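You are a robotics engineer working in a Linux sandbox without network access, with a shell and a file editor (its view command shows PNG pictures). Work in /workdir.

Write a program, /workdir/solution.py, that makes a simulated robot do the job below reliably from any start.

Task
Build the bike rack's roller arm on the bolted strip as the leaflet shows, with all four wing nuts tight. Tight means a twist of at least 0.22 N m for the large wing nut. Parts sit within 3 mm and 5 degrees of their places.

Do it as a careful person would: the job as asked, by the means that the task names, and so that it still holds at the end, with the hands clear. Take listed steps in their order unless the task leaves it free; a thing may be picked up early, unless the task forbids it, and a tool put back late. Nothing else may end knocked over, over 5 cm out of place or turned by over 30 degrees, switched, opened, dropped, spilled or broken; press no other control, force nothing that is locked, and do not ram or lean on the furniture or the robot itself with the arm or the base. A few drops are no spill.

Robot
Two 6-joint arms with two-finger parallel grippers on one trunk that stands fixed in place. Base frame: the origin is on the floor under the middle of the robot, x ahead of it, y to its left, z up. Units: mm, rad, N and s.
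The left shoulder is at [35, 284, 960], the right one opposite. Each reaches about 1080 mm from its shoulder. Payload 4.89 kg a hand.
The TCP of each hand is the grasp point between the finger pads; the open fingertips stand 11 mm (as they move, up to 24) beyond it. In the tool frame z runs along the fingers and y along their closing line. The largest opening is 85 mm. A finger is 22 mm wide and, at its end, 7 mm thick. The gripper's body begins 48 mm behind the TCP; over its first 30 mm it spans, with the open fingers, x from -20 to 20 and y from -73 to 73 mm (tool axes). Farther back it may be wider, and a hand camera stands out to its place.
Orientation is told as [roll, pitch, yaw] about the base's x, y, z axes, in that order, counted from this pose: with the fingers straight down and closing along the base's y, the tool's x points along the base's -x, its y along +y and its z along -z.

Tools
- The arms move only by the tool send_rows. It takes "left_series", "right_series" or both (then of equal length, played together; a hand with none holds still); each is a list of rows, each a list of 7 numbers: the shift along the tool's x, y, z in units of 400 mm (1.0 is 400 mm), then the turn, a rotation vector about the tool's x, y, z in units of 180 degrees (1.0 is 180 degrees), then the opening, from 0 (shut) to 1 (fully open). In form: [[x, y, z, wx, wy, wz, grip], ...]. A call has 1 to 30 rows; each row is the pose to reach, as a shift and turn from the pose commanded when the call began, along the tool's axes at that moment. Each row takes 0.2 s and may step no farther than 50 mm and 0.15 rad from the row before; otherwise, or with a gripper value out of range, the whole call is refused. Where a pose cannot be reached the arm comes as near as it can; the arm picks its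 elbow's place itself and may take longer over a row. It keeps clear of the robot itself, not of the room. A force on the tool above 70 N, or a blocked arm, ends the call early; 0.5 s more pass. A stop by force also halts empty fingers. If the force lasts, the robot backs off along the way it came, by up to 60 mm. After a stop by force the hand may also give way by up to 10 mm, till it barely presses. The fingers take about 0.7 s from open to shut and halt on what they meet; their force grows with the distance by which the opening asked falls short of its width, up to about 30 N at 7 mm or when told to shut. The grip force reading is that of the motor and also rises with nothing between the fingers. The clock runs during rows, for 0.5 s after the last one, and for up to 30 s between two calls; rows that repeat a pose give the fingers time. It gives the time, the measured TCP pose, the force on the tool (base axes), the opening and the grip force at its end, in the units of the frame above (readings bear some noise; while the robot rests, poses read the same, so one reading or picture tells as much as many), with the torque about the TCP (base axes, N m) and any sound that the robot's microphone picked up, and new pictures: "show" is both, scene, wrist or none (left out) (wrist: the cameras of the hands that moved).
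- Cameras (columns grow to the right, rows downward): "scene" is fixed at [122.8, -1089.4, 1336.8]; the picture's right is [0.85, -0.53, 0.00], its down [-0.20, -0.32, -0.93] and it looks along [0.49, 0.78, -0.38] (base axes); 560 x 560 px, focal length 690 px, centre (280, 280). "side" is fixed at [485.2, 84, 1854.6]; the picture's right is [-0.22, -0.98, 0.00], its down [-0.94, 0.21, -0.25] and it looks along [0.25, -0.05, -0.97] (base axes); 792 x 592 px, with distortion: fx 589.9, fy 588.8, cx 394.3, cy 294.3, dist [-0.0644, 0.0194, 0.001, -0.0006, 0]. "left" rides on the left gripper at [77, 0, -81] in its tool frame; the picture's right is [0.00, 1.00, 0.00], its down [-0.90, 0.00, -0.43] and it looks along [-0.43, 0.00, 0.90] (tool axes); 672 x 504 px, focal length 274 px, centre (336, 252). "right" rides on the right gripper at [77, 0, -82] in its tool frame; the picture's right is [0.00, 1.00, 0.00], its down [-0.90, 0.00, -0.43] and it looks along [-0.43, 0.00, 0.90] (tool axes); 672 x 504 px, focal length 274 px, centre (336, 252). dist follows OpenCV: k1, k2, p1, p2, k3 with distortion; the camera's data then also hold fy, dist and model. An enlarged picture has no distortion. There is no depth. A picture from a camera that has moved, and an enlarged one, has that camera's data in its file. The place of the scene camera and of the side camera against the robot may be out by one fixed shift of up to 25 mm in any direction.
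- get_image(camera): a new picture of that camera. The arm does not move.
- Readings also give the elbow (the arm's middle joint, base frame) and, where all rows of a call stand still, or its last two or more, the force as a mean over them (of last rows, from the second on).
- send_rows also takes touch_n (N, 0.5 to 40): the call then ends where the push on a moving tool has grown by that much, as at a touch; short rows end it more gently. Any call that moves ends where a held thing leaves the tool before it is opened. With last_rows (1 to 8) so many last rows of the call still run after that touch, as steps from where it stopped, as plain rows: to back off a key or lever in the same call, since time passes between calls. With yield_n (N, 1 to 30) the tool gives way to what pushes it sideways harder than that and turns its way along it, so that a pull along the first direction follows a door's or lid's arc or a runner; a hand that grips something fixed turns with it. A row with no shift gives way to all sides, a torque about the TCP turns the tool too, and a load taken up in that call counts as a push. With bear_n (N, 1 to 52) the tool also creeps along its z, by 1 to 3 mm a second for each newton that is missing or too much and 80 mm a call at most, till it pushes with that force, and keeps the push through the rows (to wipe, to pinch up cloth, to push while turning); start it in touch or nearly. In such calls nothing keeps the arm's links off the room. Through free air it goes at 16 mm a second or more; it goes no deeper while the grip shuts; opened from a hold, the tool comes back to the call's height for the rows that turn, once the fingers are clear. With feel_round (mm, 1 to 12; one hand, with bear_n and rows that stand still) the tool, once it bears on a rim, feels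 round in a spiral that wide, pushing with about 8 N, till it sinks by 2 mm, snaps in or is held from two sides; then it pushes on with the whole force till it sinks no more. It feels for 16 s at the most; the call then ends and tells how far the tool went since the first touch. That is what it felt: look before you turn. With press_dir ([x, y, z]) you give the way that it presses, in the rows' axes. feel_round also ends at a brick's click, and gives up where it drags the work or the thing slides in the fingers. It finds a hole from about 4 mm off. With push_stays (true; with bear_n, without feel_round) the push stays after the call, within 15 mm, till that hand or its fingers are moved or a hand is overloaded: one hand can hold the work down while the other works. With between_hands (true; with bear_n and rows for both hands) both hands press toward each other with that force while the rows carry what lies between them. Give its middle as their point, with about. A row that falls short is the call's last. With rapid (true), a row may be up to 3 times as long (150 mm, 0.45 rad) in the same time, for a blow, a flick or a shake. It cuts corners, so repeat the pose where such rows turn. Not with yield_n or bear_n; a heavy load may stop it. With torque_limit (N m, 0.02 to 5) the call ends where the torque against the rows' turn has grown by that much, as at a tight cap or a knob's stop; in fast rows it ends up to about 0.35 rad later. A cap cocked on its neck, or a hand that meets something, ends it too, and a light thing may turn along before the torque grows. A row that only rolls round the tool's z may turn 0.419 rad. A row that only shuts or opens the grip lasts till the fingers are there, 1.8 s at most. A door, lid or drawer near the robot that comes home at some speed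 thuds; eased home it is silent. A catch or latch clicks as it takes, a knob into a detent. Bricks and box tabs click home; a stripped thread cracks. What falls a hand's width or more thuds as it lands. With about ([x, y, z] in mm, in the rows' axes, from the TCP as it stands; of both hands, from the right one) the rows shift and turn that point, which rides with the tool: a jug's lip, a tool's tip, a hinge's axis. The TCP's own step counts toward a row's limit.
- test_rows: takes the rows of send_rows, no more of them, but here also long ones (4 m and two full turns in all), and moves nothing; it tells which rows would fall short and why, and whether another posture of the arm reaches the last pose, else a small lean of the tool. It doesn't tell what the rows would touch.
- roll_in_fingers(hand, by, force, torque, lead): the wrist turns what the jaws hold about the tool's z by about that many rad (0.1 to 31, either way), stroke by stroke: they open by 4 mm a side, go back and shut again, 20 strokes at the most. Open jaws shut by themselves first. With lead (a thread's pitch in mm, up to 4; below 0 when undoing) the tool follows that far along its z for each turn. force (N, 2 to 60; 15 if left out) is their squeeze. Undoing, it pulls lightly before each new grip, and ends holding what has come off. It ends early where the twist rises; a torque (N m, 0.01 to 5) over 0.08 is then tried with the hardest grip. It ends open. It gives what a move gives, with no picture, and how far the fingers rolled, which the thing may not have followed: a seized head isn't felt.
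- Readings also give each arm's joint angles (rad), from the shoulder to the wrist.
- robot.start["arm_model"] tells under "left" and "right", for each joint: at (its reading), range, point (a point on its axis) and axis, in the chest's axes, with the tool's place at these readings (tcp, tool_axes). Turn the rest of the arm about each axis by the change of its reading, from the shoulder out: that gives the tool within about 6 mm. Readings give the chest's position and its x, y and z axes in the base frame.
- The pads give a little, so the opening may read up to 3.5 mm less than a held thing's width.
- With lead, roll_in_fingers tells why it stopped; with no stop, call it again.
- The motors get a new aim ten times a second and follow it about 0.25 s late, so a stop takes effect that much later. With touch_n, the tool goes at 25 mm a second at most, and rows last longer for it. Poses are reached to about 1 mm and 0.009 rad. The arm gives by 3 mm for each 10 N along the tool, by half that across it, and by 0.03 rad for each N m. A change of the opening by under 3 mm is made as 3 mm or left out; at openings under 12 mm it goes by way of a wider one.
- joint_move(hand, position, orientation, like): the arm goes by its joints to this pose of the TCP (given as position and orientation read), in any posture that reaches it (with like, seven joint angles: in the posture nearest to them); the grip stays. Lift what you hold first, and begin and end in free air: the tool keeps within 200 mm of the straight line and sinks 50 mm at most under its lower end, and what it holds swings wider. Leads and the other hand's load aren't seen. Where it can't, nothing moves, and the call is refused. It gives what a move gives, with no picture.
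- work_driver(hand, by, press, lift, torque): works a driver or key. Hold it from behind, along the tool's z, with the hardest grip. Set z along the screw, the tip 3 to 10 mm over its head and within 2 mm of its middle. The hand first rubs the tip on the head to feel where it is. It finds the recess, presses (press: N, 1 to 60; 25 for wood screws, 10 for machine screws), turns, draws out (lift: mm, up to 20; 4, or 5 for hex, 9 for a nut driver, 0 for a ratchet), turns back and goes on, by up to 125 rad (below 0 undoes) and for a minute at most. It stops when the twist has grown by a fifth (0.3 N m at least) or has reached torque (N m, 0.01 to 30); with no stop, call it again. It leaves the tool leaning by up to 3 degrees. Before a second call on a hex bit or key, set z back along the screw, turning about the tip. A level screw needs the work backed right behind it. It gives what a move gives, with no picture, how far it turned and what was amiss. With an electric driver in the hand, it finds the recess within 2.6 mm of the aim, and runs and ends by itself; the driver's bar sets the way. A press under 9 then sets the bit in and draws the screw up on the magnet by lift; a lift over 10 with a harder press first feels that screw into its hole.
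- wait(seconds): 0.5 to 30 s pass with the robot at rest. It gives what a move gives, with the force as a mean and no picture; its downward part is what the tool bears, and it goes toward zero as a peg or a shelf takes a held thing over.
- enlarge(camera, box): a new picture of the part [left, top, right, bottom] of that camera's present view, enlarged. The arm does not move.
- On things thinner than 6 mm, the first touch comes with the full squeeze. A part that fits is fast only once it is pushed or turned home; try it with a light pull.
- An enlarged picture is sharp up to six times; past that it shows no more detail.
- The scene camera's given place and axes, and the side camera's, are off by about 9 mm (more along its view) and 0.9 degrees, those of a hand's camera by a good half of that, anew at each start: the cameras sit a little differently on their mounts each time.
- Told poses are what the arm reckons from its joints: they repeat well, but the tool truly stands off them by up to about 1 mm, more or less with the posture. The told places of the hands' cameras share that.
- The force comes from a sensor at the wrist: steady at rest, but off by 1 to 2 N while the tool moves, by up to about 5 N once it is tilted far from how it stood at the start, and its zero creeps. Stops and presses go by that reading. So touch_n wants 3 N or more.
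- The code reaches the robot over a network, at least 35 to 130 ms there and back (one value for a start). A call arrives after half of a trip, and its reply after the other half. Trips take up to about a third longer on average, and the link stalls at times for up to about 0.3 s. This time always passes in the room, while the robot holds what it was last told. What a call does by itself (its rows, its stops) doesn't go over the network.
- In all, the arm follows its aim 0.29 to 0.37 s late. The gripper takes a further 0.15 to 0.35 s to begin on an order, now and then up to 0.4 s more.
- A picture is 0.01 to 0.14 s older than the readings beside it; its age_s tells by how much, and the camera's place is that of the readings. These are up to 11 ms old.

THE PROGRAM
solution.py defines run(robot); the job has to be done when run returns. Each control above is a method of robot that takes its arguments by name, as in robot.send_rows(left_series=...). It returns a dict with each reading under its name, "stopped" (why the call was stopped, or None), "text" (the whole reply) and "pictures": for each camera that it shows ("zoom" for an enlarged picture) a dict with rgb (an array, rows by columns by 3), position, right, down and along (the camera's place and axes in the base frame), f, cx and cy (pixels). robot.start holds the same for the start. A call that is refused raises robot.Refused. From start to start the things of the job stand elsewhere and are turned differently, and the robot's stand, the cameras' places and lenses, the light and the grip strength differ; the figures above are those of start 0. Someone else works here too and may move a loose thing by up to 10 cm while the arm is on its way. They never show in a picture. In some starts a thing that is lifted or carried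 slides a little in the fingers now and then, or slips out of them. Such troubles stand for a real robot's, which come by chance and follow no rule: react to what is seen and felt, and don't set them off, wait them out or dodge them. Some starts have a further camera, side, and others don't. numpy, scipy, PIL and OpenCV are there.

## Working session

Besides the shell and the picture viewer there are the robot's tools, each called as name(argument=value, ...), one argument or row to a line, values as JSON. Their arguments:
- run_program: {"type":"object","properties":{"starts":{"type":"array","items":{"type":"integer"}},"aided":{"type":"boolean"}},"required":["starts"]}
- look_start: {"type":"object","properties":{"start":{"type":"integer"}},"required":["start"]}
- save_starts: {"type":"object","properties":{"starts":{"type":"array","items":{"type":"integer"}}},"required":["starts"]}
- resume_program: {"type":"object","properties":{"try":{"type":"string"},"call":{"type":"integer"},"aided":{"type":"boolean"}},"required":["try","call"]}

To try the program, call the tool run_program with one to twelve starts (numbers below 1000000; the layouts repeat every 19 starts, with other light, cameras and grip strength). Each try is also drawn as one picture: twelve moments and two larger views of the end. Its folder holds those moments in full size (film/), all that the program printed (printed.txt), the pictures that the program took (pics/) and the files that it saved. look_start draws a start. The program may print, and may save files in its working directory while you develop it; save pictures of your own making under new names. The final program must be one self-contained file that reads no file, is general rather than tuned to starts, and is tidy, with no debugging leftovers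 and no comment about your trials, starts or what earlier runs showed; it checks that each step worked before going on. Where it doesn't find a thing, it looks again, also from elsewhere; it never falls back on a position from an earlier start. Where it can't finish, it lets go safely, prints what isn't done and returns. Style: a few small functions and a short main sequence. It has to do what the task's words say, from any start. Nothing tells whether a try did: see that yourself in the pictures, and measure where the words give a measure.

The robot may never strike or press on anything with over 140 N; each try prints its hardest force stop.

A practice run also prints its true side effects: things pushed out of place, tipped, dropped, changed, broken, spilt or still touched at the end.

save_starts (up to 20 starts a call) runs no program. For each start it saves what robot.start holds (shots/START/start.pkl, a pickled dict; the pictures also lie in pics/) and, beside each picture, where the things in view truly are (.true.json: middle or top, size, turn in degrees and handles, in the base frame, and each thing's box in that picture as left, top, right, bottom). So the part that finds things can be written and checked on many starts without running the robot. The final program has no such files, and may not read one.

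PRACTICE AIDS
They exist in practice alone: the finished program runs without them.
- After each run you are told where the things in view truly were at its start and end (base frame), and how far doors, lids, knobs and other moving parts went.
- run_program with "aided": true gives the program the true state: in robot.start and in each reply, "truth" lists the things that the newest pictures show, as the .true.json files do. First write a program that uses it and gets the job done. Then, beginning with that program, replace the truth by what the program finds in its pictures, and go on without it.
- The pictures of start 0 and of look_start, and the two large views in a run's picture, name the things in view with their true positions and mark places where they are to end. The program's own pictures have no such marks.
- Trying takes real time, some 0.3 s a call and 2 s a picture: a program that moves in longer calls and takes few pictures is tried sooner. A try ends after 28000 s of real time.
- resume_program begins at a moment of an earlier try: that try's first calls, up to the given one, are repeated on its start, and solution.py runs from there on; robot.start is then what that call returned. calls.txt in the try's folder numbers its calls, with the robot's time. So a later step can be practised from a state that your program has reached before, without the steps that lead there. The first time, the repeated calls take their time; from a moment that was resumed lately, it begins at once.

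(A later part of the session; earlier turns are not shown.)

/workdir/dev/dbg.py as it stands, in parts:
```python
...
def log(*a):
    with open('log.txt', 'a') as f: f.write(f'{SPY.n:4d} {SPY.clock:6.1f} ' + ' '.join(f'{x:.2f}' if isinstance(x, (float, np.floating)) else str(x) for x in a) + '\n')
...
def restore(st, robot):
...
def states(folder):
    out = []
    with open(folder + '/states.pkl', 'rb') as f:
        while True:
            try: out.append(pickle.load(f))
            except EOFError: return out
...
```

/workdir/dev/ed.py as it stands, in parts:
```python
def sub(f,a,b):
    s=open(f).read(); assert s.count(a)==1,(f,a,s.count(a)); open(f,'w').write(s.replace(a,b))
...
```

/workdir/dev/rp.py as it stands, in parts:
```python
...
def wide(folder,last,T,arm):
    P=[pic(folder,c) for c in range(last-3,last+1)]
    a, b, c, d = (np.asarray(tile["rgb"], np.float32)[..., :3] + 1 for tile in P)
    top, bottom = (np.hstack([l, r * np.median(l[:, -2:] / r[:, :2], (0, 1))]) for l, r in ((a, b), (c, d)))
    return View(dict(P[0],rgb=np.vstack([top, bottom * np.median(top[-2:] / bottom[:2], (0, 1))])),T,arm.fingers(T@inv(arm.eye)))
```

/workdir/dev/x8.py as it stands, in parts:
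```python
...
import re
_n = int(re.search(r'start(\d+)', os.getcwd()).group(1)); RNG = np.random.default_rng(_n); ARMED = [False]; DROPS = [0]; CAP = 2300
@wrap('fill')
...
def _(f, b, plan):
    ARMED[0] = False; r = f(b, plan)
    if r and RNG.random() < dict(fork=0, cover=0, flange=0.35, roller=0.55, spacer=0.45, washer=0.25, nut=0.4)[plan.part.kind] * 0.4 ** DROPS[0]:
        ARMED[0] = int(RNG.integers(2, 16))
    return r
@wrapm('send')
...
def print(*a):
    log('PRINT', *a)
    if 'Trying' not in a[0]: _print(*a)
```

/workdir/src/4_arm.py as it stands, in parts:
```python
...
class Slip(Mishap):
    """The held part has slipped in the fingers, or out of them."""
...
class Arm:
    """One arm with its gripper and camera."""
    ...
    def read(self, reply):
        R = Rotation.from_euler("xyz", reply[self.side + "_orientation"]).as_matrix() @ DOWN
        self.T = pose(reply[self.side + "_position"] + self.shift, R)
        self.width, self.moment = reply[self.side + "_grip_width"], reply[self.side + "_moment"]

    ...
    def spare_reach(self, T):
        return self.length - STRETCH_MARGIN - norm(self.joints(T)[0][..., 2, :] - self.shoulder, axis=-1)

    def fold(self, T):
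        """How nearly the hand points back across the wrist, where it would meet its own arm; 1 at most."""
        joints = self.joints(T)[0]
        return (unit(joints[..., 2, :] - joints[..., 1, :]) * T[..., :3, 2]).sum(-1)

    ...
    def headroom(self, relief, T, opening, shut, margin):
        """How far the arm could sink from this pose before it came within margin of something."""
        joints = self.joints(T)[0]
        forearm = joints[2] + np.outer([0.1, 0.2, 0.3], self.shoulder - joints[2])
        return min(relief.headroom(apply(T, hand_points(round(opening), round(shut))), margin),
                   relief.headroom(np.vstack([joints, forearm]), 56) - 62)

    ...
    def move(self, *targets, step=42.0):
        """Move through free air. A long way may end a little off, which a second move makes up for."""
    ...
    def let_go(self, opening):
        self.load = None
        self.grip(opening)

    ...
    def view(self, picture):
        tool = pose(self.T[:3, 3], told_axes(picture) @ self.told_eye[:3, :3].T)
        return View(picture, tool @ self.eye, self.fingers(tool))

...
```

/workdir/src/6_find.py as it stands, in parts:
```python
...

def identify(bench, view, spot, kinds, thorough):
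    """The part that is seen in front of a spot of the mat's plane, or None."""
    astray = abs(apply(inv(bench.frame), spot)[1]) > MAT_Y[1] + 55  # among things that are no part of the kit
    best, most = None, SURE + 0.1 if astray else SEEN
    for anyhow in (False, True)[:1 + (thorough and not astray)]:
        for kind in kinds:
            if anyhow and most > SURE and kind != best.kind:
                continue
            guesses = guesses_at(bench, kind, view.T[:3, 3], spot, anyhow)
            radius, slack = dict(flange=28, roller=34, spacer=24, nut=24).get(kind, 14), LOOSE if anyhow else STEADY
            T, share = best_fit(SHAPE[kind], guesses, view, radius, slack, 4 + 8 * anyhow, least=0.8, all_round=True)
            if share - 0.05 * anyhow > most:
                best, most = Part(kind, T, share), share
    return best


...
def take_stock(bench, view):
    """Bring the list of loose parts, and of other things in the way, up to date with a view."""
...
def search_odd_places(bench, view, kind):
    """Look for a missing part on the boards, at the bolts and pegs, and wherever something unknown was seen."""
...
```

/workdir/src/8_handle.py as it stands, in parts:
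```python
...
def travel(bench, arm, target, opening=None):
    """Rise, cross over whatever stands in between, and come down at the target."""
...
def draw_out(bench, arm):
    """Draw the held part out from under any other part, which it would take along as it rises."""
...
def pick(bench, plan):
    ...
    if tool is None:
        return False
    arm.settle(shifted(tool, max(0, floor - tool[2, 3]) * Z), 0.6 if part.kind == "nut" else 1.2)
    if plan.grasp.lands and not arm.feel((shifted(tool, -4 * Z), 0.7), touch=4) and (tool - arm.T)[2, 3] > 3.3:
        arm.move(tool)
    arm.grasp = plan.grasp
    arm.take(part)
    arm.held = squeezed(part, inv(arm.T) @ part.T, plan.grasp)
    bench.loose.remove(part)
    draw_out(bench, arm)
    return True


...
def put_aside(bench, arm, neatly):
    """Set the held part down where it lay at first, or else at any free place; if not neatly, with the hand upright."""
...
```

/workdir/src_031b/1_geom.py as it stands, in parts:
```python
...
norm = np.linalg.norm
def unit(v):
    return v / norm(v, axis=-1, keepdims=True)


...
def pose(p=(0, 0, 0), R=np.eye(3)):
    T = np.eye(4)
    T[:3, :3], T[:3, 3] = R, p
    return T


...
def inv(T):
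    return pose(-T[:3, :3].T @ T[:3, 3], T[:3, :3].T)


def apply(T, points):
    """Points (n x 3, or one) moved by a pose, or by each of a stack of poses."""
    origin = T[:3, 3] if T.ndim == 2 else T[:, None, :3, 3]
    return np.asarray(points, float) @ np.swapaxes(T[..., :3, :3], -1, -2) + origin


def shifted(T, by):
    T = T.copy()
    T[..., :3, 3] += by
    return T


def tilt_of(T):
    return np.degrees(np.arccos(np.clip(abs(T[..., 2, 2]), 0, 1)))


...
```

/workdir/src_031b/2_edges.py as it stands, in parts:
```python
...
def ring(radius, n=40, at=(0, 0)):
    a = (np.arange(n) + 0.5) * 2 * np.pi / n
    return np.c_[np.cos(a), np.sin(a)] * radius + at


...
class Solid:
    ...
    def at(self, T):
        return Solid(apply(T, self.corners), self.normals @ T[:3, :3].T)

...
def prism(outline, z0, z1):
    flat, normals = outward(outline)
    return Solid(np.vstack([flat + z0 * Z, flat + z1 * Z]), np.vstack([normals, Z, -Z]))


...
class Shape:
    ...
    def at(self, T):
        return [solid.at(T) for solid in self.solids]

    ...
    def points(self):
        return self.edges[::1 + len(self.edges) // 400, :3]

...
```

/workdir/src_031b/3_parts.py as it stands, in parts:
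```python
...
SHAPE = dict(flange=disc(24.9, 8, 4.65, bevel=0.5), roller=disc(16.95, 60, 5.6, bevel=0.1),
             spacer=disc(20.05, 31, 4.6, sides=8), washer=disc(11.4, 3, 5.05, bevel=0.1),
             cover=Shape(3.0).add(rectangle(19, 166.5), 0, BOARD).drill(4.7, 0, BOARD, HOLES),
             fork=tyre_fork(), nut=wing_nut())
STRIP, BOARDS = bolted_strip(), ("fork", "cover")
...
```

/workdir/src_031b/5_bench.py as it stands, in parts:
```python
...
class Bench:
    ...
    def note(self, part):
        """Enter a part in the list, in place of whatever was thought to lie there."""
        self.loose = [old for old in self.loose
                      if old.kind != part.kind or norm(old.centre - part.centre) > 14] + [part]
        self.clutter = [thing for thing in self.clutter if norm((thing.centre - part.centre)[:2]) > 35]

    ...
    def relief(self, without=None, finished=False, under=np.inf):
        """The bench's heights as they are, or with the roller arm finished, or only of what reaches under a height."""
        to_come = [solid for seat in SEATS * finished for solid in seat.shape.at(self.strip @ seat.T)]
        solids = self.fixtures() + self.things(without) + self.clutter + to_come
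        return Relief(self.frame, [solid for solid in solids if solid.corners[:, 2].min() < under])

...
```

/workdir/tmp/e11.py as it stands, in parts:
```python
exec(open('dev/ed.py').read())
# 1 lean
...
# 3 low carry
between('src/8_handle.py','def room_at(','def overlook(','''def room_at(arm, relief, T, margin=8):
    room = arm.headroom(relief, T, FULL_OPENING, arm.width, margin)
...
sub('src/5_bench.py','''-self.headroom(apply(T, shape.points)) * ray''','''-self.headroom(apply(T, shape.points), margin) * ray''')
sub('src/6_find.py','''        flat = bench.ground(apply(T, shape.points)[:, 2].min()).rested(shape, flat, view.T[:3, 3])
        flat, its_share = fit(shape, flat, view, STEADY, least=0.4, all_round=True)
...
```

```bash
cd /workdir; python3 - <<'E'
exec(open('dev/ed.py').read())
sub('src/6_find.py','''def identify(bench, view, spot, kinds, thorough):''','''def edge_on(kind, T, view):
    """Whether a disc would show only its rim, which any straight edge resembles."""
    return kind in ("flange", "washer") and abs(T[:3, 2] @ unit(apply(T, SHAPE[kind].centre) - view.T[:3, 3])) < 0.12


def identify(bench, view, spot, kinds, thorough):''')
sub('src/6_find.py','''            if share - 0.05 * anyhow > most:
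''','''            if share - 0.05 * anyhow > most and not edge_on(kind, T, view):
''')
E
cat > tmp/a5.py <<'E'
exec(open('dev/rp.py').read())
for folder in sys.argv[1:]:
    S=states(folder); L=open(folder+'/log.txt').read().split('\n'); n=0
    for st in S:
        if st['tag']!='odd': continue
        line=[l for l in L if l.split()[:1]==[str(st['call'])] and ' odd ' in l]
        if not line: continue
        kind=line[0].split()[4]
        if kind not in ('flange','washer'): continue
        n+=1
        if n>8: break
        b=restore(st,None); arm=min(b.arms,key=lambda a:norm((a.T@a.eye-st['view'])[:3,3]))
        v=wide(folder,st['call'],st['view'],arm); t=time.process_time()
        p=search_odd_places(b,v,kind)
        print(folder[5:],st['call'],'%.1fs'%(time.process_time()-t),kind,p and ('%.2f'%p.share,apply(inv(b.frame),p.centre).round().tolist(),round(tilt_of(p.T))),'| was',' '.join(line[0].split()[5:]),flush=True)
        if p and kind=='flange':
            b.note(p); take_stock(b,v); print('   after stock',[(q.kind,round(q.share,2),apply(inv(b.frame),q.centre).round().tolist()) for q in b.loose if q.kind in('flange','roller')],[apply(inv(b.frame),c.centre).round().tolist() for c in b.clutter if norm((c.centre-p.centre)[:2])<100])
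E
ls -d runs/031_start70{03,05,06,09,15,17} | OMP_NUM_THREADS=1 timeout 550 xargs -P 2 -n 1 python3 tmp/a5.py 2>&1 | cut -c1-330
```

```text
031_start7005 32 2.2s flange None | was 0.70 [ -8. -157. 37.] t57
031_start7003 236 2.3s flange None | was 0.60 [ 3. 55. 40.] t90
031_start7003 241 2.2s flange None | was 0.60 [ 2. 61. 40.] t90
031_start7005 48 3.1s flange None | was 0.65 [ 3. 55. 41.] t90
031_start7006 414 0.8s washer ('0.77', [6.0, -85.0, 108.0], 1) | was 0.77 [ 6. -85. 108.] t1
031_start7009 312 1.2s washer ('0.73', [4.0, -158.0, 109.0], 0) | was 0.73 [ 4. -158. 109.] t0
031_start7005 53 3.2s flange None | was 0.65 [ 3. 54. 41.] t90
031_start7015 334 0.9s washer ('0.67', [8.0, -38.0, 116.0], 37) | was 0.67 [ 8. -38. 116.] t37
031_start7017 48 2.7s flange ('0.69', [-68.0, 123.0, 63.0], 1) | was 0.68 [ -13. -158. 39.] t61
   after stock [('roller', np.float64(0.79), [-124.0, 165.0, 29.0]), ('flange', np.float64(0.74), [-180.0, 435.0, 4.0]), ('flange', np.float64(0.8), [68.0, 452.0, 4.0]), ('flange', np.float64(0.71), [-69.0, 123.0, 66.0])] []
031_start7017 66 2.7s flange None | was 0.63 [ 3. 57. 39.] t90
031_start7017 78 2.7s flange ('0.73', [-69.0, 123.0, 63.0], 2) | was 0.59 [ 2. -153. 40.] t90
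   after stock [('roller', np.float64(0.79), [-124.0, 165.0, 29.0]), ('flange', np.float64(0.74), [-180.0, 435.0, 4.0]), ('flange', np.float64(0.8), [68.0, 452.0, 4.0]), ('flange', np.float64(0.76), [-69.0, 123.0, 65.0])] []
031_start7017 87 2.9s flange None | was 0.59 [ 6. 60. 40.] t90
031_start7017 92 3.3s flange None | was 0.64 [ 3. 54. 40.] t90
031_start7017 104 3.1s flange ('0.73', [-69.0, 123.0, 63.0], 2) | was 0.65 [ -17. -126. 40.] t88
   after stock [('roller', np.float64(0.79), [-124.0, 165.0, 29.0]), ('flange', np.float64(0.74), [-180.0, 435.0, 4.0]), ('flange', np.float64(0.8), [68.0, 452.0, 4.0]), ('flange', np.float64(0.78), [-69.0, 123.0, 66.0])] []
031_start7017 113 4.2s flange ('0.74', [-68.0, 123.0, 64.0], 0) | was 0.63 [ 5. 56. 40.] t90
   after stock [('roller', np.float64(0.79), [-124.0, 165.0, 29.0]), ('flange', np.float64(0.74), [-180.0, 435.0, 4.0]), ('flange', np.float64(0.8), [68.0, 452.0, 4.0]), ('flange', np.float64(0.75), [-68.0, 123.0, 64.0]), ('roller', np.float64(0.7), [-68.0, 110.0, 30.0])] []
031_start7017 122 2.6s flange ('0.73', [-69.0, 123.0, 65.0], 0) | was 0.60 [10. 64. 40.] t79
   after stock [('roller', np.float64(0.79), [-124.0, 165.0, 29.0]), ('flange', np.float64(0.74), [-180.0, 435.0, 4.0]), ('flange', np.float64(0.8), [68.0, 452.0, 4.0]), ('flange', np.float64(0.82), [-69.0, 122.0, 67.0])] []
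```

```bash
cd /workdir; python3 - <<'E'
exec(open('dev/ed.py').read())
sub('src/8_handle.py','''    bench.loose.remove(part)
    draw_out(bench, arm)''','''    bench.loose.remove(part)
    if bench.relief().headroom(part.points) > 10:  # it lay on top of something unknown
        bench.clutter.append(prism(ring(35, 12), -70, 0).at(pose(part.centre)))
    draw_out(bench, arm)''')
f='dev/x8.py'
s=open(f).read()
s=s.replace("dict(fork=0, cover=0, flange=0.35, roller=0.55, spacer=0.45, washer=0.25, nut=0.4)","dict(fork=0.6, cover=0.6, flange=0.3, roller=0.25, spacer=0.25, washer=0.15, nut=0.45)")
s=s.replace("        ARMED[0] = int(RNG.integers(2, 16))\n","""        ARMED[0] = int(RNG.integers(2, 16 if plan.part.kind not in BOARDS else 9))
    k = plan.part.kind
    if r and _n >= 7500 and k in STACK:
        arm, part = plan.arm, plan.part
        under = [p for p in b.loose if p.kind == STACK[k] and tilt_of(p.T) < 4]
        tools = [shifted(arm.T, np.r_[(p.centre - part.centre)[:2] + [5, -4], p.points[:, 2].max() + 4 - part.points[:, 2].min()]) for p in under]
        tools = [T for T in tools if arm.spare_reach(T) > 0]
        if tools:
            del STACK[k]; ARMED[0] = False
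            travel(b, arm, tools[0]); part.T = arm.T @ arm.held; arm.let_go(arm.grasp.width + 14); arm.move(shifted(arm.T, 40 * Z))
            log('PRINT DROP STACKED', k, apply(inv(b.frame), part.centre).round()); raise Slip('dropped')
""")
s=s.replace("CAP = 2300","CAP = 2300; STACK = dict(flange='roller' if _n % 2 else 'spacer', spacer='spacer')")
open('dev/x10.py','w').write(s)
E
cp -r src src_034; bash dev/mk.sh; python3 dev/unused.py; bash dev/mk.sh dev/dbg.py dev/x10.py
```

```text
unused def run
unused def __init__
unused def __init__
unused def __init__
unused def __init__
unused def __init__
unused def __init__
unused def __init__
192 functions; longest [(36, 'pick'), (33, 'search'), (29, 'fit'), (26, 'take_stock'), (25, 'set_down'), (25, 'fill'), (24, 'align'), (21, 'plan_shove')]
longest line 120 0 over 120
['            print(f"Trying again: {trouble}.")', '        print(f"Nothing is built: {trouble}.")', '        print(f"Not done: {slack} wing nuts are not tight." if slack else', '        print(f"Not done: {trouble}. Still to do: {missing or \'checking the wing nuts\'}.")']
```

run_program(
  starts=[7028,7034,7025,7021,7030,7031,7033,7035,7501,7502,7507,7512],
)

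```text
start 7028: the program ran to its end; ended at 1444 s after 379 calls; force stops 0; side effects: none; picture: runs/034_start7028/film.png
truly, at the start (base frame, mm): tyre flange middle [869.0, 271.0, 756.0], turned -74.0 degrees; tyre flange middle [692.0, 223.0, 756.0], turned 44.0 degrees; oiled roller middle [692.0, 52.0, 782.0], turned -27.0 degrees; tyre flange middle [668.0, 145.0, 756.0], turned -169.0 degrees; tyre flange middle [653.0, -121.0, 756.0], turned -159.0 degrees; oiled roller middle [752.0, 17.0, 782.0], turned 99.0 degrees; short spacer middle [745.0, -380.0, 767.0], turned -4.0 degrees; short spacer middle [934.0, -523.0, 767.0], turned -26.0 degrees; short spacer middle [767.0, -538.0, 767.0], turned 103.0 degrees; short spacer middle [871.0, -490.0, 767.0], turned 63.0 degrees; tyre fork middle [892.0, 165.0, 771.0], turned -90.0 degrees; cover strip middle [920.0, -165.0, 771.0], turned -90.0 degrees; wide washer middle [820.0, -400.0, 765.0], turned -90.0 degrees; wide washer middle [820.0, -455.0, 765.0], turned -90.0 degrees; wide washer middle [820.0, -510.0, 765.0], turned -90.0 degrees; wide washer middle [820.0, -565.0, 765.0], turned -90.0 degrees
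truly, at the end (base frame, mm): tyre flange middle [820.0, -306.0, 839.0], turned 135.0 degrees; tyre flange middle [820.0, -23.0, 839.0], turned 28.0 degrees; oiled roller middle [821.0, -306.0, 805.0], turned -56.0 degrees; tyre flange middle [820.0, -306.0, 771.0], turned 162.0 degrees; tyre flange middle [820.0, -23.0, 771.0], turned -162.0 degrees; oiled roller middle [821.0, -23.0, 805.0], turned 88.0 degrees; short spacer middle [821.0, -120.0, 782.0], turned 0.0 degrees; short spacer middle [820.0, -120.0, 828.0], turned 0.0 degrees; short spacer middle [821.0, -211.0, 828.0], turned 180.0 degrees; short spacer middle [820.0, -210.0, 782.0], turned 90.0 degrees; tyre fork middle [788.0, -165.0, 805.0], turned -90.0 degrees; cover strip middle [864.0, -183.0, 770.0], turned -91.0 degrees; wide washer middle [821.0, -401.0, 765.0], turned -84.0 degrees; wide washer middle [820.0, -455.0, 765.0], turned -90.0 degrees; wide washer middle [820.0, -510.0, 765.0], turned -90.0 degrees; wide washer middle [820.0, -565.0, 765.0], turned -90.0 degrees
Not done: no cover could be put on. Still to do: cover, washer, washer, washer, washer, nut, nut, nut, nut.

start 7034: the program ran to its end; ended at 1381 s after 355 calls; force stops 0; side effects: none; picture: runs/034_start7034/film.png
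truly, at the start (base frame, mm): tyre flange middle [826.0, 315.0, 756.0], turned 22.0 degrees; tyre flange middle [737.0, 245.0, 756.0], turned -170.0 degrees; oiled roller middle [689.0, 67.0, 782.0], turned -70.0 degrees; tyre flange middle [636.0, 315.0, 756.0], turned 28.0 degrees; tyre flange middle [891.0, 412.0, 756.0], turned -43.0 degrees; oiled roller middle [719.0, 175.0, 782.0], turned 27.0 degrees; short spacer middle [623.0, -137.0, 763.0], turned -142.0 degrees; short spacer middle [905.0, -369.0, 767.0], turned -90.0 degrees; short spacer middle [929.0, -283.0, 767.0], turned -31.0 degrees; short spacer middle [909.0, -463.0, 767.0], turned 136.0 degrees; tyre fork middle [892.0, 315.0, 771.0], turned -90.0 degrees; cover strip middle [920.0, -15.0, 771.0], turned -90.0 degrees; wide washer middle [820.0, -250.0, 765.0], turned -90.0 degrees; wide washer middle [820.0, -305.0, 765.0], turned -90.0 degrees; wide washer middle [820.0, -360.0, 765.0], turned -90.0 degrees; wide washer middle [820.0, -415.0, 765.0], turned -90.0 degrees
truly, at the end (base frame, mm): tyre flange middle [821.0, 126.0, 839.0], turned -81.0 degrees; tyre flange middle [820.0, 127.0, 771.0], turned 148.0 degrees; oiled roller middle [821.0, -157.0, 805.0], turned -87.0 degrees; tyre flange middle [821.0, -156.0, 771.0], turned 120.0 degrees; tyre flange middle [820.0, -156.0, 839.0], turned 12.0 degrees; oiled roller middle [821.0, 127.0, 805.0], turned 27.0 degrees; short spacer middle [820.0, 30.0, 782.0], turned 44.0 degrees; short spacer middle [820.0, 30.0, 828.0], turned -90.0 degrees; short spacer middle [821.0, -61.0, 782.0], turned -45.0 degrees; short spacer middle [820.0, -60.0, 828.0], turned 135.0 degrees; tyre fork middle [787.0, -15.0, 805.0], turned -90.0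 degrees; cover strip middle [950.0, -17.0, 771.0], turned -90.0 degrees; wide washer middle [820.0, -250.0, 765.0], turned -90.0 degrees; wide washer middle [820.0, -305.0, 765.0], turned -90.0 degrees; wide washer middle [820.0, -360.0, 765.0], turned -90.0 degrees; wide washer middle [820.0, -415.0, 765.0], turned -90.0 degrees
Not done: no cover could be put on. Still to do: cover, washer, washer, washer, washer, nut, nut, nut, nut.

start 7025: the program ran to its end; ended at 1434 s after 689 calls; force stops 0; side effects: none; picture: runs/034_start7025/film.png
truly, at the start (base frame, mm): tyre flange middle [630.0, 303.0, 752.0], turned -70.0 degrees; tyre flange middle [724.0, 260.0, 756.0], turned -173.0 degrees; oiled roller middle [760.0, -86.0, 782.0], turned 53.0 degrees; tyre flange middle [654.0, -50.0, 756.0], turned 175.0 degrees; tyre flange middle [810.0, 131.0, 756.0], turned 89.0 degrees; oiled roller middle [717.0, 62.0, 782.0], turned -5.0 degrees; short spacer middle [968.0, -448.0, 763.0], turned -11.0 degrees; short spacer middle [800.0, -617.0, 767.0], turned -80.0 degrees; short spacer middle [905.0, -457.0, 767.0], turned -90.0 degrees; short spacer middle [869.0, -572.0, 767.0], turned -11.0 degrees; tyre fork middle [892.0, 165.0, 771.0], turned -90.0 degrees; cover strip middle [920.0, -165.0, 771.0], turned -90.0 degrees; wide washer middle [820.0, -400.0, 765.0], turned -90.0 degrees; wide washer middle [820.0, -455.0, 765.0], turned -90.0 degrees; wide washer middle [820.0, -510.0, 765.0], turned -90.0 degrees; wide washer middle [820.0, -565.0, 765.0], turned -90.0 degrees
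truly, at the end (base frame, mm): tyre flange middle [820.0, -306.0, 839.0], turned 10.0 degrees; tyre flange middle [821.0, -23.0, 839.0], turned 172.0 degrees; oiled roller middle [822.0, -23.0, 805.0], turned 52.0 degrees; tyre flange middle [820.0, -306.0, 771.0], turned 150.0 degrees; tyre flange middle [821.0, -23.0, 771.0], turned 91.0 degrees; oiled roller middle [821.0, -307.0, 805.0], turned -35.0 degrees; short spacer middle [821.0, -209.0, 828.0], turned 105.0 degrees; short spacer middle [821.0, -120.0, 828.0], turned 0.0 degrees; short spacer middle [820.0, -120.0, 782.0], turned -86.0 degrees; short spacer middle [820.0, -210.0, 782.0], turned 1.0 degrees; tyre fork middle [788.0, -166.0, 805.0], turned -90.0 degrees; cover strip middle [821.0, -166.0, 851.0], turned -90.0 degrees; wide washer middle [821.0, -23.0, 860.0], turned -144.0 degrees; wide washer middle [821.0, -306.0, 860.0], turned -166.0 degrees; wide washer middle [821.0, -210.0, 860.0], turned 1.0 degrees; wide washer middle [821.0, -120.0, 860.0], turned -93.0 degrees
The roller arm is built and its wing nuts are tight.

start 7021: the program ran to its end; ended at 1806 s after 742 calls; force stops 0; side effects: none; picture: runs/034_start7021/film.png
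truly, at the start (base frame, mm): tyre flange middle [751.0, 414.0, 756.0], turned -117.0 degrees; tyre flange middle [920.0, 433.0, 756.0], turned 150.0 degrees; oiled roller middle [795.0, 64.0, 782.0], turned 36.0 degrees; tyre flange middle [706.0, 310.0, 756.0], turned 18.0 degrees; tyre flange middle [838.0, 292.0, 756.0], turned 25.0 degrees; oiled roller middle [737.0, 185.0, 782.0], turned -96.0 degrees; short spacer middle [918.0, -246.0, 767.0], turned -108.0 degrees; short spacer middle [918.0, -366.0, 767.0], turned -17.0 degrees; short spacer middle [992.0, -293.0, 767.0], turned -78.0 degrees; short spacer middle [955.0, -431.0, 767.0], turned -90.0 degrees; tyre fork middle [942.0, 315.0, 771.0], turned -90.0 degrees; cover strip middle [970.0, -15.0, 771.0], turned -90.0 degrees; wide washer middle [870.0, -250.0, 765.0], turned -90.0 degrees; wide washer middle [870.0, -305.0, 765.0], turned -90.0 degrees; wide washer middle [870.0, -360.0, 765.0], turned -90.0 degrees; wide washer middle [870.0, -415.0, 765.0], turned -90.0 degrees
truly, at the end (base frame, mm): tyre flange middle [871.0, -157.0, 839.0], turned 141.0 degrees; tyre flange middle [871.0, 126.0, 839.0], turned 120.0 degrees; oiled roller middle [870.0, 126.0, 805.0], turned 73.0 degrees; tyre flange middle [870.0, -157.0, 771.0], turned -43.0 degrees; tyre flange middle [871.0, 126.0, 771.0], turned 11.0 degrees; oiled roller middle [870.0, -156.0, 805.0], turned -3.0 degrees; short spacer middle [870.0, 29.0, 782.0], turned -137.0 degrees; short spacer middle [870.0, -60.0, 782.0], turned 0.0 degrees; short spacer middle [870.0, 30.0, 828.0], turned -90.0 degrees; short spacer middle [870.0, -60.0, 828.0], turned -79.0 degrees; tyre fork middle [837.0, -16.0, 805.0], turned -90.0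 degrees; cover strip middle [870.0, -15.0, 851.0], turned 90.0 degrees; wide washer middle [870.0, -157.0, 860.0], turned -81.0 degrees; wide washer middle [870.0, 126.0, 860.0], turned -121.0 degrees; wide washer middle [871.0, 29.0, 860.0], turned 130.0 degrees; wide washer middle [870.0, -61.0, 860.0], turned -116.0 degrees
The roller arm is built and its wing nuts are tight.

start 7030: the program ran to its end; ended at 1377 s after 633 calls; force stops 0; side effects: none; picture: runs/034_start7030/film.png
truly, at the start (base frame, mm): tyre flange middle [864.0, 449.0, 755.0], turned -12.0 degrees; tyre flange middle [645.0, 376.0, 756.0], turned 98.0 degrees; oiled roller middle [704.0, 74.0, 782.0], turned -45.0 degrees; tyre flange middle [778.0, 444.0, 756.0], turned 74.0 degrees; tyre flange middle [716.0, 355.0, 756.0], turned 101.0 degrees; oiled roller middle [762.0, 165.0, 782.0], turned -85.0 degrees; short spacer middle [683.0, -68.0, 767.0], turned -25.0 degrees; short spacer middle [749.0, -363.0, 767.0], turned 145.0 degrees; short spacer middle [930.0, -441.0, 767.0], turned 2.0 degrees; short spacer middle [751.0, -455.0, 767.0], turned -22.0 degrees; tyre fork middle [892.0, 315.0, 771.0], turned -90.0 degrees; cover strip middle [920.0, -15.0, 771.0], turned -90.0 degrees; wide washer middle [820.0, -250.0, 765.0], turned -90.0 degrees; wide washer middle [820.0, -305.0, 765.0], turned -90.0 degrees; wide washer middle [820.0, -360.0, 765.0], turned -90.0 degrees; wide washer middle [820.0, -415.0, 765.0], turned -90.0 degrees
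truly, at the end (base frame, mm): tyre flange middle [821.0, -156.0, 839.0], turned -111.0 degrees; tyre flange middle [820.0, -157.0, 771.0], turned -141.0 degrees; oiled roller middle [821.0, -156.0, 805.0], turned -72.0 degrees; tyre flange middle [821.0, 127.0, 839.0], turned 43.0 degrees; tyre flange middle [821.0, 127.0, 771.0], turned 39.0 degrees; oiled roller middle [822.0, 127.0, 805.0], turned -93.0 degrees; short spacer middle [820.0, 31.0, 782.0], turned 0.0 degrees; short spacer middle [820.0, -60.0, 782.0], turned 135.0 degrees; short spacer middle [820.0, 31.0, 828.0], turned 0.0 degrees; short spacer middle [821.0, -59.0, 828.0], turned 1.0 degrees; tyre fork middle [787.0, -15.0, 805.0], turned -90.0 degrees; cover strip middle [821.0, -15.0, 851.0], turned -90.0 degrees; wide washer middle [821.0, -156.0, 860.0], turned 39.0 degrees; wide washer middle [821.0, 127.0, 860.0], turned 163.0 degrees; wide washer middle [821.0, 30.0, 860.0], turned -5.0 degrees; wide washer middle [820.0, -60.0, 860.0], turned -34.0 degrees
The roller arm is built and its wing nuts are tight.

start 7031: the program ran to its end; ended at 558 s after 243 calls; force stops 0; side effects: none; picture: runs/034_start7031/film.png
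truly, at the start (base frame, mm): tyre flange middle [728.0, 294.0, 756.0], turned 54.0 degrees; tyre flange middle [829.0, 287.0, 756.0], turned -2.0 degrees; oiled roller middle [650.0, -18.0, 782.0], turned 73.0 degrees; tyre flange middle [592.0, 157.0, 756.0], turned 46.0 degrees; tyre flange middle [617.0, -84.0, 756.0], turned -18.0 degrees; oiled roller middle [714.0, -25.0, 782.0], turned -1.0 degrees; short spacer middle [825.0, -397.0, 767.0], turned -78.0 degrees; short spacer middle [836.0, -548.0, 767.0], turned 6.0 degrees; short spacer middle [855.0, -457.0, 767.0], turned -90.0 degrees; short spacer middle [887.0, -614.0, 767.0], turned -171.0 degrees; tyre fork middle [842.0, 165.0, 771.0], turned -90.0 degrees; cover strip middle [870.0, -165.0, 771.0], turned -90.0 degrees; wide washer middle [770.0, -400.0, 765.0], turned -90.0 degrees; wide washer middle [770.0, -455.0, 765.0], turned -90.0 degrees; wide washer middle [770.0, -510.0, 765.0], turned -90.0 degrees; wide washer middle [770.0, -565.0, 765.0], turned -90.0 degrees
truly, at the end (base frame, mm): tyre flange middle [770.0, -306.0, 839.0], turned 170.0 degrees; tyre flange middle [771.0, -23.0, 839.0], turned -30.0 degrees; oiled roller middle [771.0, -306.0, 805.0], turned 59.0 degrees; tyre flange middle [770.0, -307.0, 771.0], turned 2.0 degrees; tyre flange middle [770.0, -23.0, 771.0], turned -28.0 degrees; oiled roller middle [771.0, -23.0, 805.0], turned 1.0 degrees; short spacer middle [769.0, -120.0, 782.0], turned -46.0 degrees; short spacer middle [770.0, -120.0, 828.0], turned 45.0 degrees; short spacer middle [771.0, -210.0, 782.0], turned -87.0 degrees; short spacer middle [770.0, -211.0, 828.0], turned -135.0 degrees; tyre fork middle [738.0, -165.0, 805.0], turned -90.0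 degrees; cover strip middle [814.0, -209.0, 771.0], turned -87.0 degrees; wide washer middle [770.0, -400.0, 765.0], turned -90.0 degrees; wide washer middle [770.0, -455.0, 765.0], turned -90.0 degrees; wide washer middle [770.0, -510.0, 765.0], turned -90.0 degrees; wide washer middle [770.0, -565.0, 765.0], turned -90.0 degrees
Not done: no cover could be put on. Still to do: cover, washer, washer, washer, washer, nut, nut, nut, nut.

start 7033: the program ran to its end; ended at 1402 s after 639 calls; force stops 0; side effects: none; picture: runs/034_start7033/film.png
truly, at the start (base frame, mm): tyre flange middle [544.0, 172.0, 756.0], turned -69.0 degrees; tyre flange middle [670.0, 389.0, 756.0], turned -54.0 degrees; oiled roller middle [651.0, 110.0, 782.0], turned 18.0 degrees; tyre flange middle [577.0, 92.0, 756.0], turned 174.0 degrees; tyre flange middle [559.0, 340.0, 756.0], turned -4.0 degrees; oiled roller middle [795.0, 140.0, 782.0], turned 122.0 degrees; short spacer middle [585.0, -222.0, 767.0], turned 57.0 degrees; short spacer middle [671.0, -414.0, 767.0], turned 160.0 degrees; short spacer middle [782.0, -378.0, 767.0], turned -161.0 degrees; short spacer middle [848.0, -500.0, 767.0], turned -167.0 degrees; tyre fork middle [792.0, 265.0, 771.0], turned -90.0 degrees; cover strip middle [820.0, -65.0, 771.0], turned -90.0 degrees; wide washer middle [720.0, -300.0, 765.0], turned -90.0 degrees; wide washer middle [720.0, -355.0, 765.0], turned -90.0 degrees; wide washer middle [720.0, -410.0, 765.0], turned -90.0 degrees; wide washer middle [720.0, -465.0, 765.0], turned -90.0 degrees
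truly, at the end (base frame, mm): tyre flange middle [720.0, -206.0, 771.0], turned -55.0 degrees; tyre flange middle [720.0, 77.0, 839.0], turned -86.0 degrees; oiled roller middle [721.0, -206.0, 805.0], turned -10.0 degrees; tyre flange middle [720.0, 77.0, 771.0], turned 173.0 degrees; tyre flange middle [720.0, -206.0, 839.0], turned -41.0 degrees; oiled roller middle [721.0, 77.0, 805.0], turned -143.0 degrees; short spacer middle [720.0, -109.0, 828.0], turned 45.0 degrees; short spacer middle [721.0, -110.0, 782.0], turned 180.0 degrees; short spacer middle [720.0, -19.0, 782.0], turned -134.0 degrees; short spacer middle [721.0, -19.0, 828.0], turned -135.0 degrees; tyre fork middle [688.0, -65.0, 805.0], turned -90.0 degrees; cover strip middle [720.0, -65.0, 851.0], turned -90.0 degrees; wide washer middle [720.0, 77.0, 860.0], turned -179.0 degrees; wide washer middle [720.0, -19.0, 860.0], turned 6.0 degrees; wide washer middle [720.0, -110.0, 860.0], turned -61.0 degrees; wide washer middle [720.0, -206.0, 860.0], turned -63.0 degrees
The roller arm is built and its wing nuts are tight.

start 7035: the program ran to its end; ended at 643 s after 269 calls; force stops 0; side effects: none; picture: runs/034_start7035/film.png
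truly, at the start (base frame, mm): tyre flange middle [499.0, 384.0, 756.0], turned 123.0 degrees; tyre flange middle [528.0, 81.0, 756.0], turned -171.0 degrees; oiled roller middle [649.0, 167.0, 782.0], turned 37.0 degrees; tyre flange middle [674.0, 358.0, 756.0], turned -166.0 degrees; tyre flange middle [523.0, 284.0, 756.0], turned 11.0 degrees; oiled roller middle [614.0, 98.0, 782.0], turned 26.0 degrees; short spacer middle [510.0, -184.0, 767.0], turned -59.0 degrees; short spacer middle [801.0, -414.0, 767.0], turned -45.0 degrees; short spacer middle [523.0, -476.0, 767.0], turned 87.0 degrees; short spacer middle [587.0, -492.0, 767.0], turned 56.0 degrees; tyre fork middle [742.0, 265.0, 771.0], turned -90.0 degrees; cover strip middle [770.0, -65.0, 771.0], turned -90.0 degrees; wide washer middle [670.0, -300.0, 765.0], turned -90.0 degrees; wide washer middle [670.0, -355.0, 765.0], turned -90.0 degrees; wide washer middle [670.0, -410.0, 765.0], turned -90.0 degrees; wide washer middle [670.0, -465.0, 765.0], turned -90.0 degrees
truly, at the end (base frame, mm): tyre flange middle [670.0, -206.0, 839.0], turned 55.0 degrees; tyre flange middle [670.0, 77.0, 771.0], turned -179.0 degrees; oiled roller middle [671.0, -207.0, 805.0], turned 33.0 degrees; tyre flange middle [671.0, 77.0, 839.0], turned -164.0 degrees; tyre flange middle [670.0, -207.0, 771.0], turned -14.0 degrees; oiled roller middle [671.0, 77.0, 805.0], turned 21.0 degrees; short spacer middle [671.0, -20.0, 782.0], turned -44.0 degrees; short spacer middle [671.0, -110.0, 782.0], turned -45.0 degrees; short spacer middle [670.0, -20.0, 828.0], turned 135.0 degrees; short spacer middle [670.0, -110.0, 828.0], turned 91.0 degrees; tyre fork middle [638.0, -65.0, 805.0], turned -90.0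 degrees; cover strip middle [772.0, -65.0, 771.0], turned -89.0 degrees; wide washer middle [670.0, -300.0, 765.0], turned -90.0 degrees; wide washer middle [670.0, -355.0, 765.0], turned -90.0 degrees; wide washer middle [670.0, -410.0, 765.0], turned -90.0 degrees; wide washer middle [670.0, -465.0, 765.0], turned -90.0 degrees
Not done: no cover could be put on. Still to do: cover, washer, washer, washer, washer, nut, nut, nut, nut.

start 7501: the program ran to its end; ended at 1532 s after 687 calls; force stops 0; side effects: none; picture: runs/034_start7501/film.png
truly, at the start (base frame, mm): tyre flange middle [562.0, 423.0, 756.0], turned 30.0 degrees; tyre flange middle [680.0, 395.0, 756.0], turned -90.0 degrees; oiled roller middle [617.0, 214.0, 782.0], turned -49.0 degrees; tyre flange middle [556.0, 313.0, 756.0], turned -169.0 degrees; tyre flange middle [761.0, 429.0, 756.0], turned 1.0 degrees; oiled roller middle [653.0, 52.0, 782.0], turned 177.0 degrees; short spacer middle [570.0, -96.0, 767.0], turned 163.0 degrees; short spacer middle [810.0, -338.0, 767.0], turned 83.0 degrees; short spacer middle [653.0, -367.0, 767.0], turned 129.0 degrees; short spacer middle [829.0, -431.0, 767.0], turned 150.0 degrees; tyre fork middle [792.0, 315.0, 771.0], turned -90.0 degrees; cover strip middle [820.0, -15.0, 771.0], turned -90.0 degrees; wide washer middle [720.0, -250.0, 765.0], turned -90.0 degrees; wide washer middle [720.0, -305.0, 765.0], turned -90.0 degrees; wide washer middle [720.0, -360.0, 765.0], turned -90.0 degrees; wide washer middle [720.0, -415.0, 765.0], turned -90.0 degrees
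truly, at the end (base frame, mm): tyre flange middle [720.0, 127.0, 839.0], turned 1.0 degrees; tyre flange middle [720.0, -157.0, 771.0], turned -70.0 degrees; oiled roller middle [720.0, -157.0, 805.0], turned -140.0 degrees; tyre flange middle [720.0, 127.0, 771.0], turned 177.0 degrees; tyre flange middle [720.0, -157.0, 839.0], turned -99.0 degrees; oiled roller middle [721.0, 127.0, 805.0], turned 174.0 degrees; short spacer middle [721.0, -60.0, 828.0], turned 1.0 degrees; short spacer middle [720.0, 31.0, 782.0], turned 131.0 degrees; short spacer middle [720.0, -60.0, 782.0], turned 135.0 degrees; short spacer middle [721.0, 30.0, 828.0], turned -135.0 degrees; tyre fork middle [687.0, -15.0, 805.0], turned -90.0 degrees; cover strip middle [720.0, -16.0, 851.0], turned -90.0 degrees; wide washer middle [720.0, 126.0, 860.0], turned -150.0 degrees; wide washer middle [720.0, 30.0, 860.0], turned -87.0 degrees; wide washer middle [720.0, -59.0, 860.0], turned -78.0 degrees; wide washer middle [720.0, -156.0, 860.0], turned -55.0 degrees
The roller arm is built and its wing nuts are tight.

start 7502: the program ran to its end; ended at 2059 s after 787 calls; force stops 0; side effects: none; picture: runs/034_start7502/film.png
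truly, at the start (base frame, mm): tyre flange middle [854.0, 329.0, 756.0], turned 53.0 degrees; tyre flange middle [699.0, 336.0, 756.0], turned -33.0 degrees; oiled roller middle [688.0, 63.0, 782.0], turned 136.0 degrees; tyre flange middle [680.0, 171.0, 756.0], turned 94.0 degrees; tyre flange middle [790.0, 172.0, 756.0], turned -109.0 degrees; oiled roller middle [729.0, 3.0, 782.0], turned -81.0 degrees; short spacer middle [672.0, -333.0, 767.0], turned 115.0 degrees; short spacer middle [905.0, -469.0, 767.0], turned -90.0 degrees; short spacer middle [871.0, -366.0, 767.0], turned 65.0 degrees; short spacer middle [770.0, -563.0, 767.0], turned 42.0 degrees; tyre fork middle [892.0, 215.0, 771.0], turned -90.0 degrees; cover strip middle [920.0, -115.0, 771.0], turned -90.0 degrees; wide washer middle [820.0, -350.0, 765.0], turned -90.0 degrees; wide washer middle [820.0, -405.0, 765.0], turned -90.0 degrees; wide washer middle [820.0, -460.0, 765.0], turned -90.0 degrees; wide washer middle [820.0, -515.0, 765.0], turned -90.0 degrees
truly, at the end (base frame, mm): tyre flange middle [821.0, -256.0, 839.0], turned -90.0 degrees; tyre flange middle [821.0, 27.0, 839.0], turned -58.0 degrees; oiled roller middle [822.0, -256.0, 805.0], turned 106.0 degrees; tyre flange middle [821.0, -257.0, 771.0], turned 77.0 degrees; tyre flange middle [821.0, 27.0, 771.0], turned -125.0 degrees; oiled roller middle [821.0, 27.0, 805.0], turned -84.0 degrees; short spacer middle [821.0, -70.0, 828.0], turned -180.0 degrees; short spacer middle [820.0, -160.0, 828.0], turned -90.0 degrees; short spacer middle [821.0, -70.0, 782.0], turned 92.0 degrees; short spacer middle [821.0, -159.0, 782.0], turned 44.0 degrees; tyre fork middle [788.0, -116.0, 805.0], turned -90.0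 degrees; cover strip middle [821.0, -114.0, 851.0], turned -90.0 degrees; wide washer middle [821.0, 27.0, 860.0], turned -132.0 degrees; wide washer middle [821.0, -70.0, 860.0], turned -65.0 degrees; wide washer middle [821.0, -256.0, 860.0], turned 94.0 degrees; wide washer middle [821.0, -160.0, 860.0], turned -106.0 degrees
The roller arm is built and its wing nuts are tight.

start 7507: the program ran to its end; ended at 1557 s after 718 calls; force stops 0; side effects: none; picture: runs/034_start7507/film.png
truly, at the start (base frame, mm): tyre flange middle [564.0, 284.0, 756.0], turned 64.0 degrees; tyre flange middle [664.0, 276.0, 756.0], turned -15.0 degrees; oiled roller middle [658.0, -83.0, 782.0], turned 68.0 degrees; tyre flange middle [547.0, 197.0, 756.0], turned -13.0 degrees; tyre flange middle [705.0, 202.0, 756.0], turned -74.0 degrees; oiled roller middle [639.0, -23.0, 782.0], turned -133.0 degrees; short spacer middle [541.0, -434.0, 767.0], turned 159.0 degrees; short spacer middle [796.0, -592.0, 767.0], turned 105.0 degrees; short spacer middle [805.0, -457.0, 767.0], turned -90.0 degrees; short spacer middle [661.0, -449.0, 767.0], turned 173.0 degrees; tyre fork middle [792.0, 165.0, 771.0], turned -90.0 degrees; cover strip middle [820.0, -165.0, 771.0], turned -90.0 degrees; wide washer middle [720.0, -400.0, 765.0], turned -90.0 degrees; wide washer middle [720.0, -455.0, 765.0], turned -90.0 degrees; wide washer middle [720.0, -510.0, 765.0], turned -90.0 degrees; wide washer middle [720.0, -565.0, 765.0], turned -90.0 degrees
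truly, at the end (base frame, mm): tyre flange middle [720.0, -307.0, 839.0], turned 72.0 degrees; tyre flange middle [720.0, -23.0, 839.0], turned -47.0 degrees; oiled roller middle [720.0, -307.0, 805.0], turned 53.0 degrees; tyre flange middle [719.0, -24.0, 771.0], turned -35.0 degrees; tyre flange middle [720.0, -307.0, 771.0], turned -73.0 degrees; oiled roller middle [721.0, -24.0, 805.0], turned -125.0 degrees; short spacer middle [720.0, -121.0, 828.0], turned 180.0 degrees; short spacer middle [719.0, -210.0, 828.0], turned 134.0 degrees; short spacer middle [720.0, -210.0, 782.0], turned -92.0 degrees; short spacer middle [719.0, -120.0, 782.0], turned -179.0 degrees; tyre fork middle [686.0, -165.0, 805.0], turned -90.0 degrees; cover strip middle [720.0, -165.0, 851.0], turned -90.0 degrees; wide washer middle [720.0, -24.0, 860.0], turned -164.0 degrees; wide washer middle [720.0, -120.0, 860.0], turned -78.0 degrees; wide washer middle [720.0, -210.0, 860.0], turned -166.0 degrees; wide washer middle [720.0, -306.0, 860.0], turned -94.0 degrees
The roller arm is built and its wing nuts are tight.

start 7512: the program ran to its end; ended at 1308 s after 573 calls; force stops 0; side effects: none; picture: runs/034_start7512/film.png
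truly, at the start (base frame, mm): tyre flange middle [693.0, 453.0, 753.0], turned -172.0 degrees; tyre flange middle [809.0, 374.0, 756.0], turned -73.0 degrees; oiled roller middle [876.0, 198.0, 782.0], turned 96.0 degrees; tyre flange middle [765.0, 289.0, 756.0], turned -46.0 degrees; tyre flange middle [676.0, 104.0, 756.0], turned -136.0 degrees; oiled roller middle [694.0, 222.0, 782.0], turned -145.0 degrees; short spacer middle [905.0, -245.0, 767.0], turned -90.0 degrees; short spacer middle [894.0, -370.0, 767.0], turned -113.0 degrees; short spacer middle [752.0, -313.0, 767.0], turned -88.0 degrees; short spacer middle [932.0, -307.0, 767.0], turned 52.0 degrees; tyre fork middle [892.0, 315.0, 771.0], turned -90.0 degrees; cover strip middle [920.0, -15.0, 771.0], turned -90.0 degrees; wide washer middle [820.0, -250.0, 765.0], turned -90.0 degrees; wide washer middle [820.0, -305.0, 765.0], turned -90.0 degrees; wide washer middle [820.0, -360.0, 765.0], turned -90.0 degrees; wide washer middle [820.0, -415.0, 765.0], turned -90.0 degrees
truly, at the end (base frame, mm): tyre flange middle [820.0, 127.0, 839.0], turned -39.0 degrees; tyre flange middle [821.0, -156.0, 839.0], turned -115.0 degrees; oiled roller middle [820.0, 128.0, 805.0], turned 93.0 degrees; tyre flange middle [820.0, -156.0, 771.0], turned 103.0 degrees; tyre flange middle [820.0, 127.0, 771.0], turned -101.0 degrees; oiled roller middle [821.0, -155.0, 805.0], turned 179.0 degrees; short spacer middle [821.0, -60.0, 782.0], turned 180.0 degrees; short spacer middle [894.0, -370.0, 767.0], turned -113.0 degrees; short spacer middle [900.0, -376.0, 798.0], turned -88.0 degrees; short spacer middle [820.0, 30.0, 782.0], turned 135.0 degrees; tyre fork middle [787.0, -15.0, 805.0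], turned -90.0 degrees; cover strip middle [920.0, -15.0, 771.0], turned -90.0 degrees; wide washer middle [820.0, -250.0, 765.0], turned -90.0 degrees; wide washer middle [820.0, -305.0, 765.0], turned -90.0 degrees; wide washer middle [820.0, -360.0, 765.0], turned -90.0 degrees; wide washer middle [820.0, -415.0, 765.0], turned -90.0 degrees
Not done: no spacer could be put on. Still to do: spacer, spacer, cover, washer, washer, washer, washer, nut, nut, nut, nut.
```

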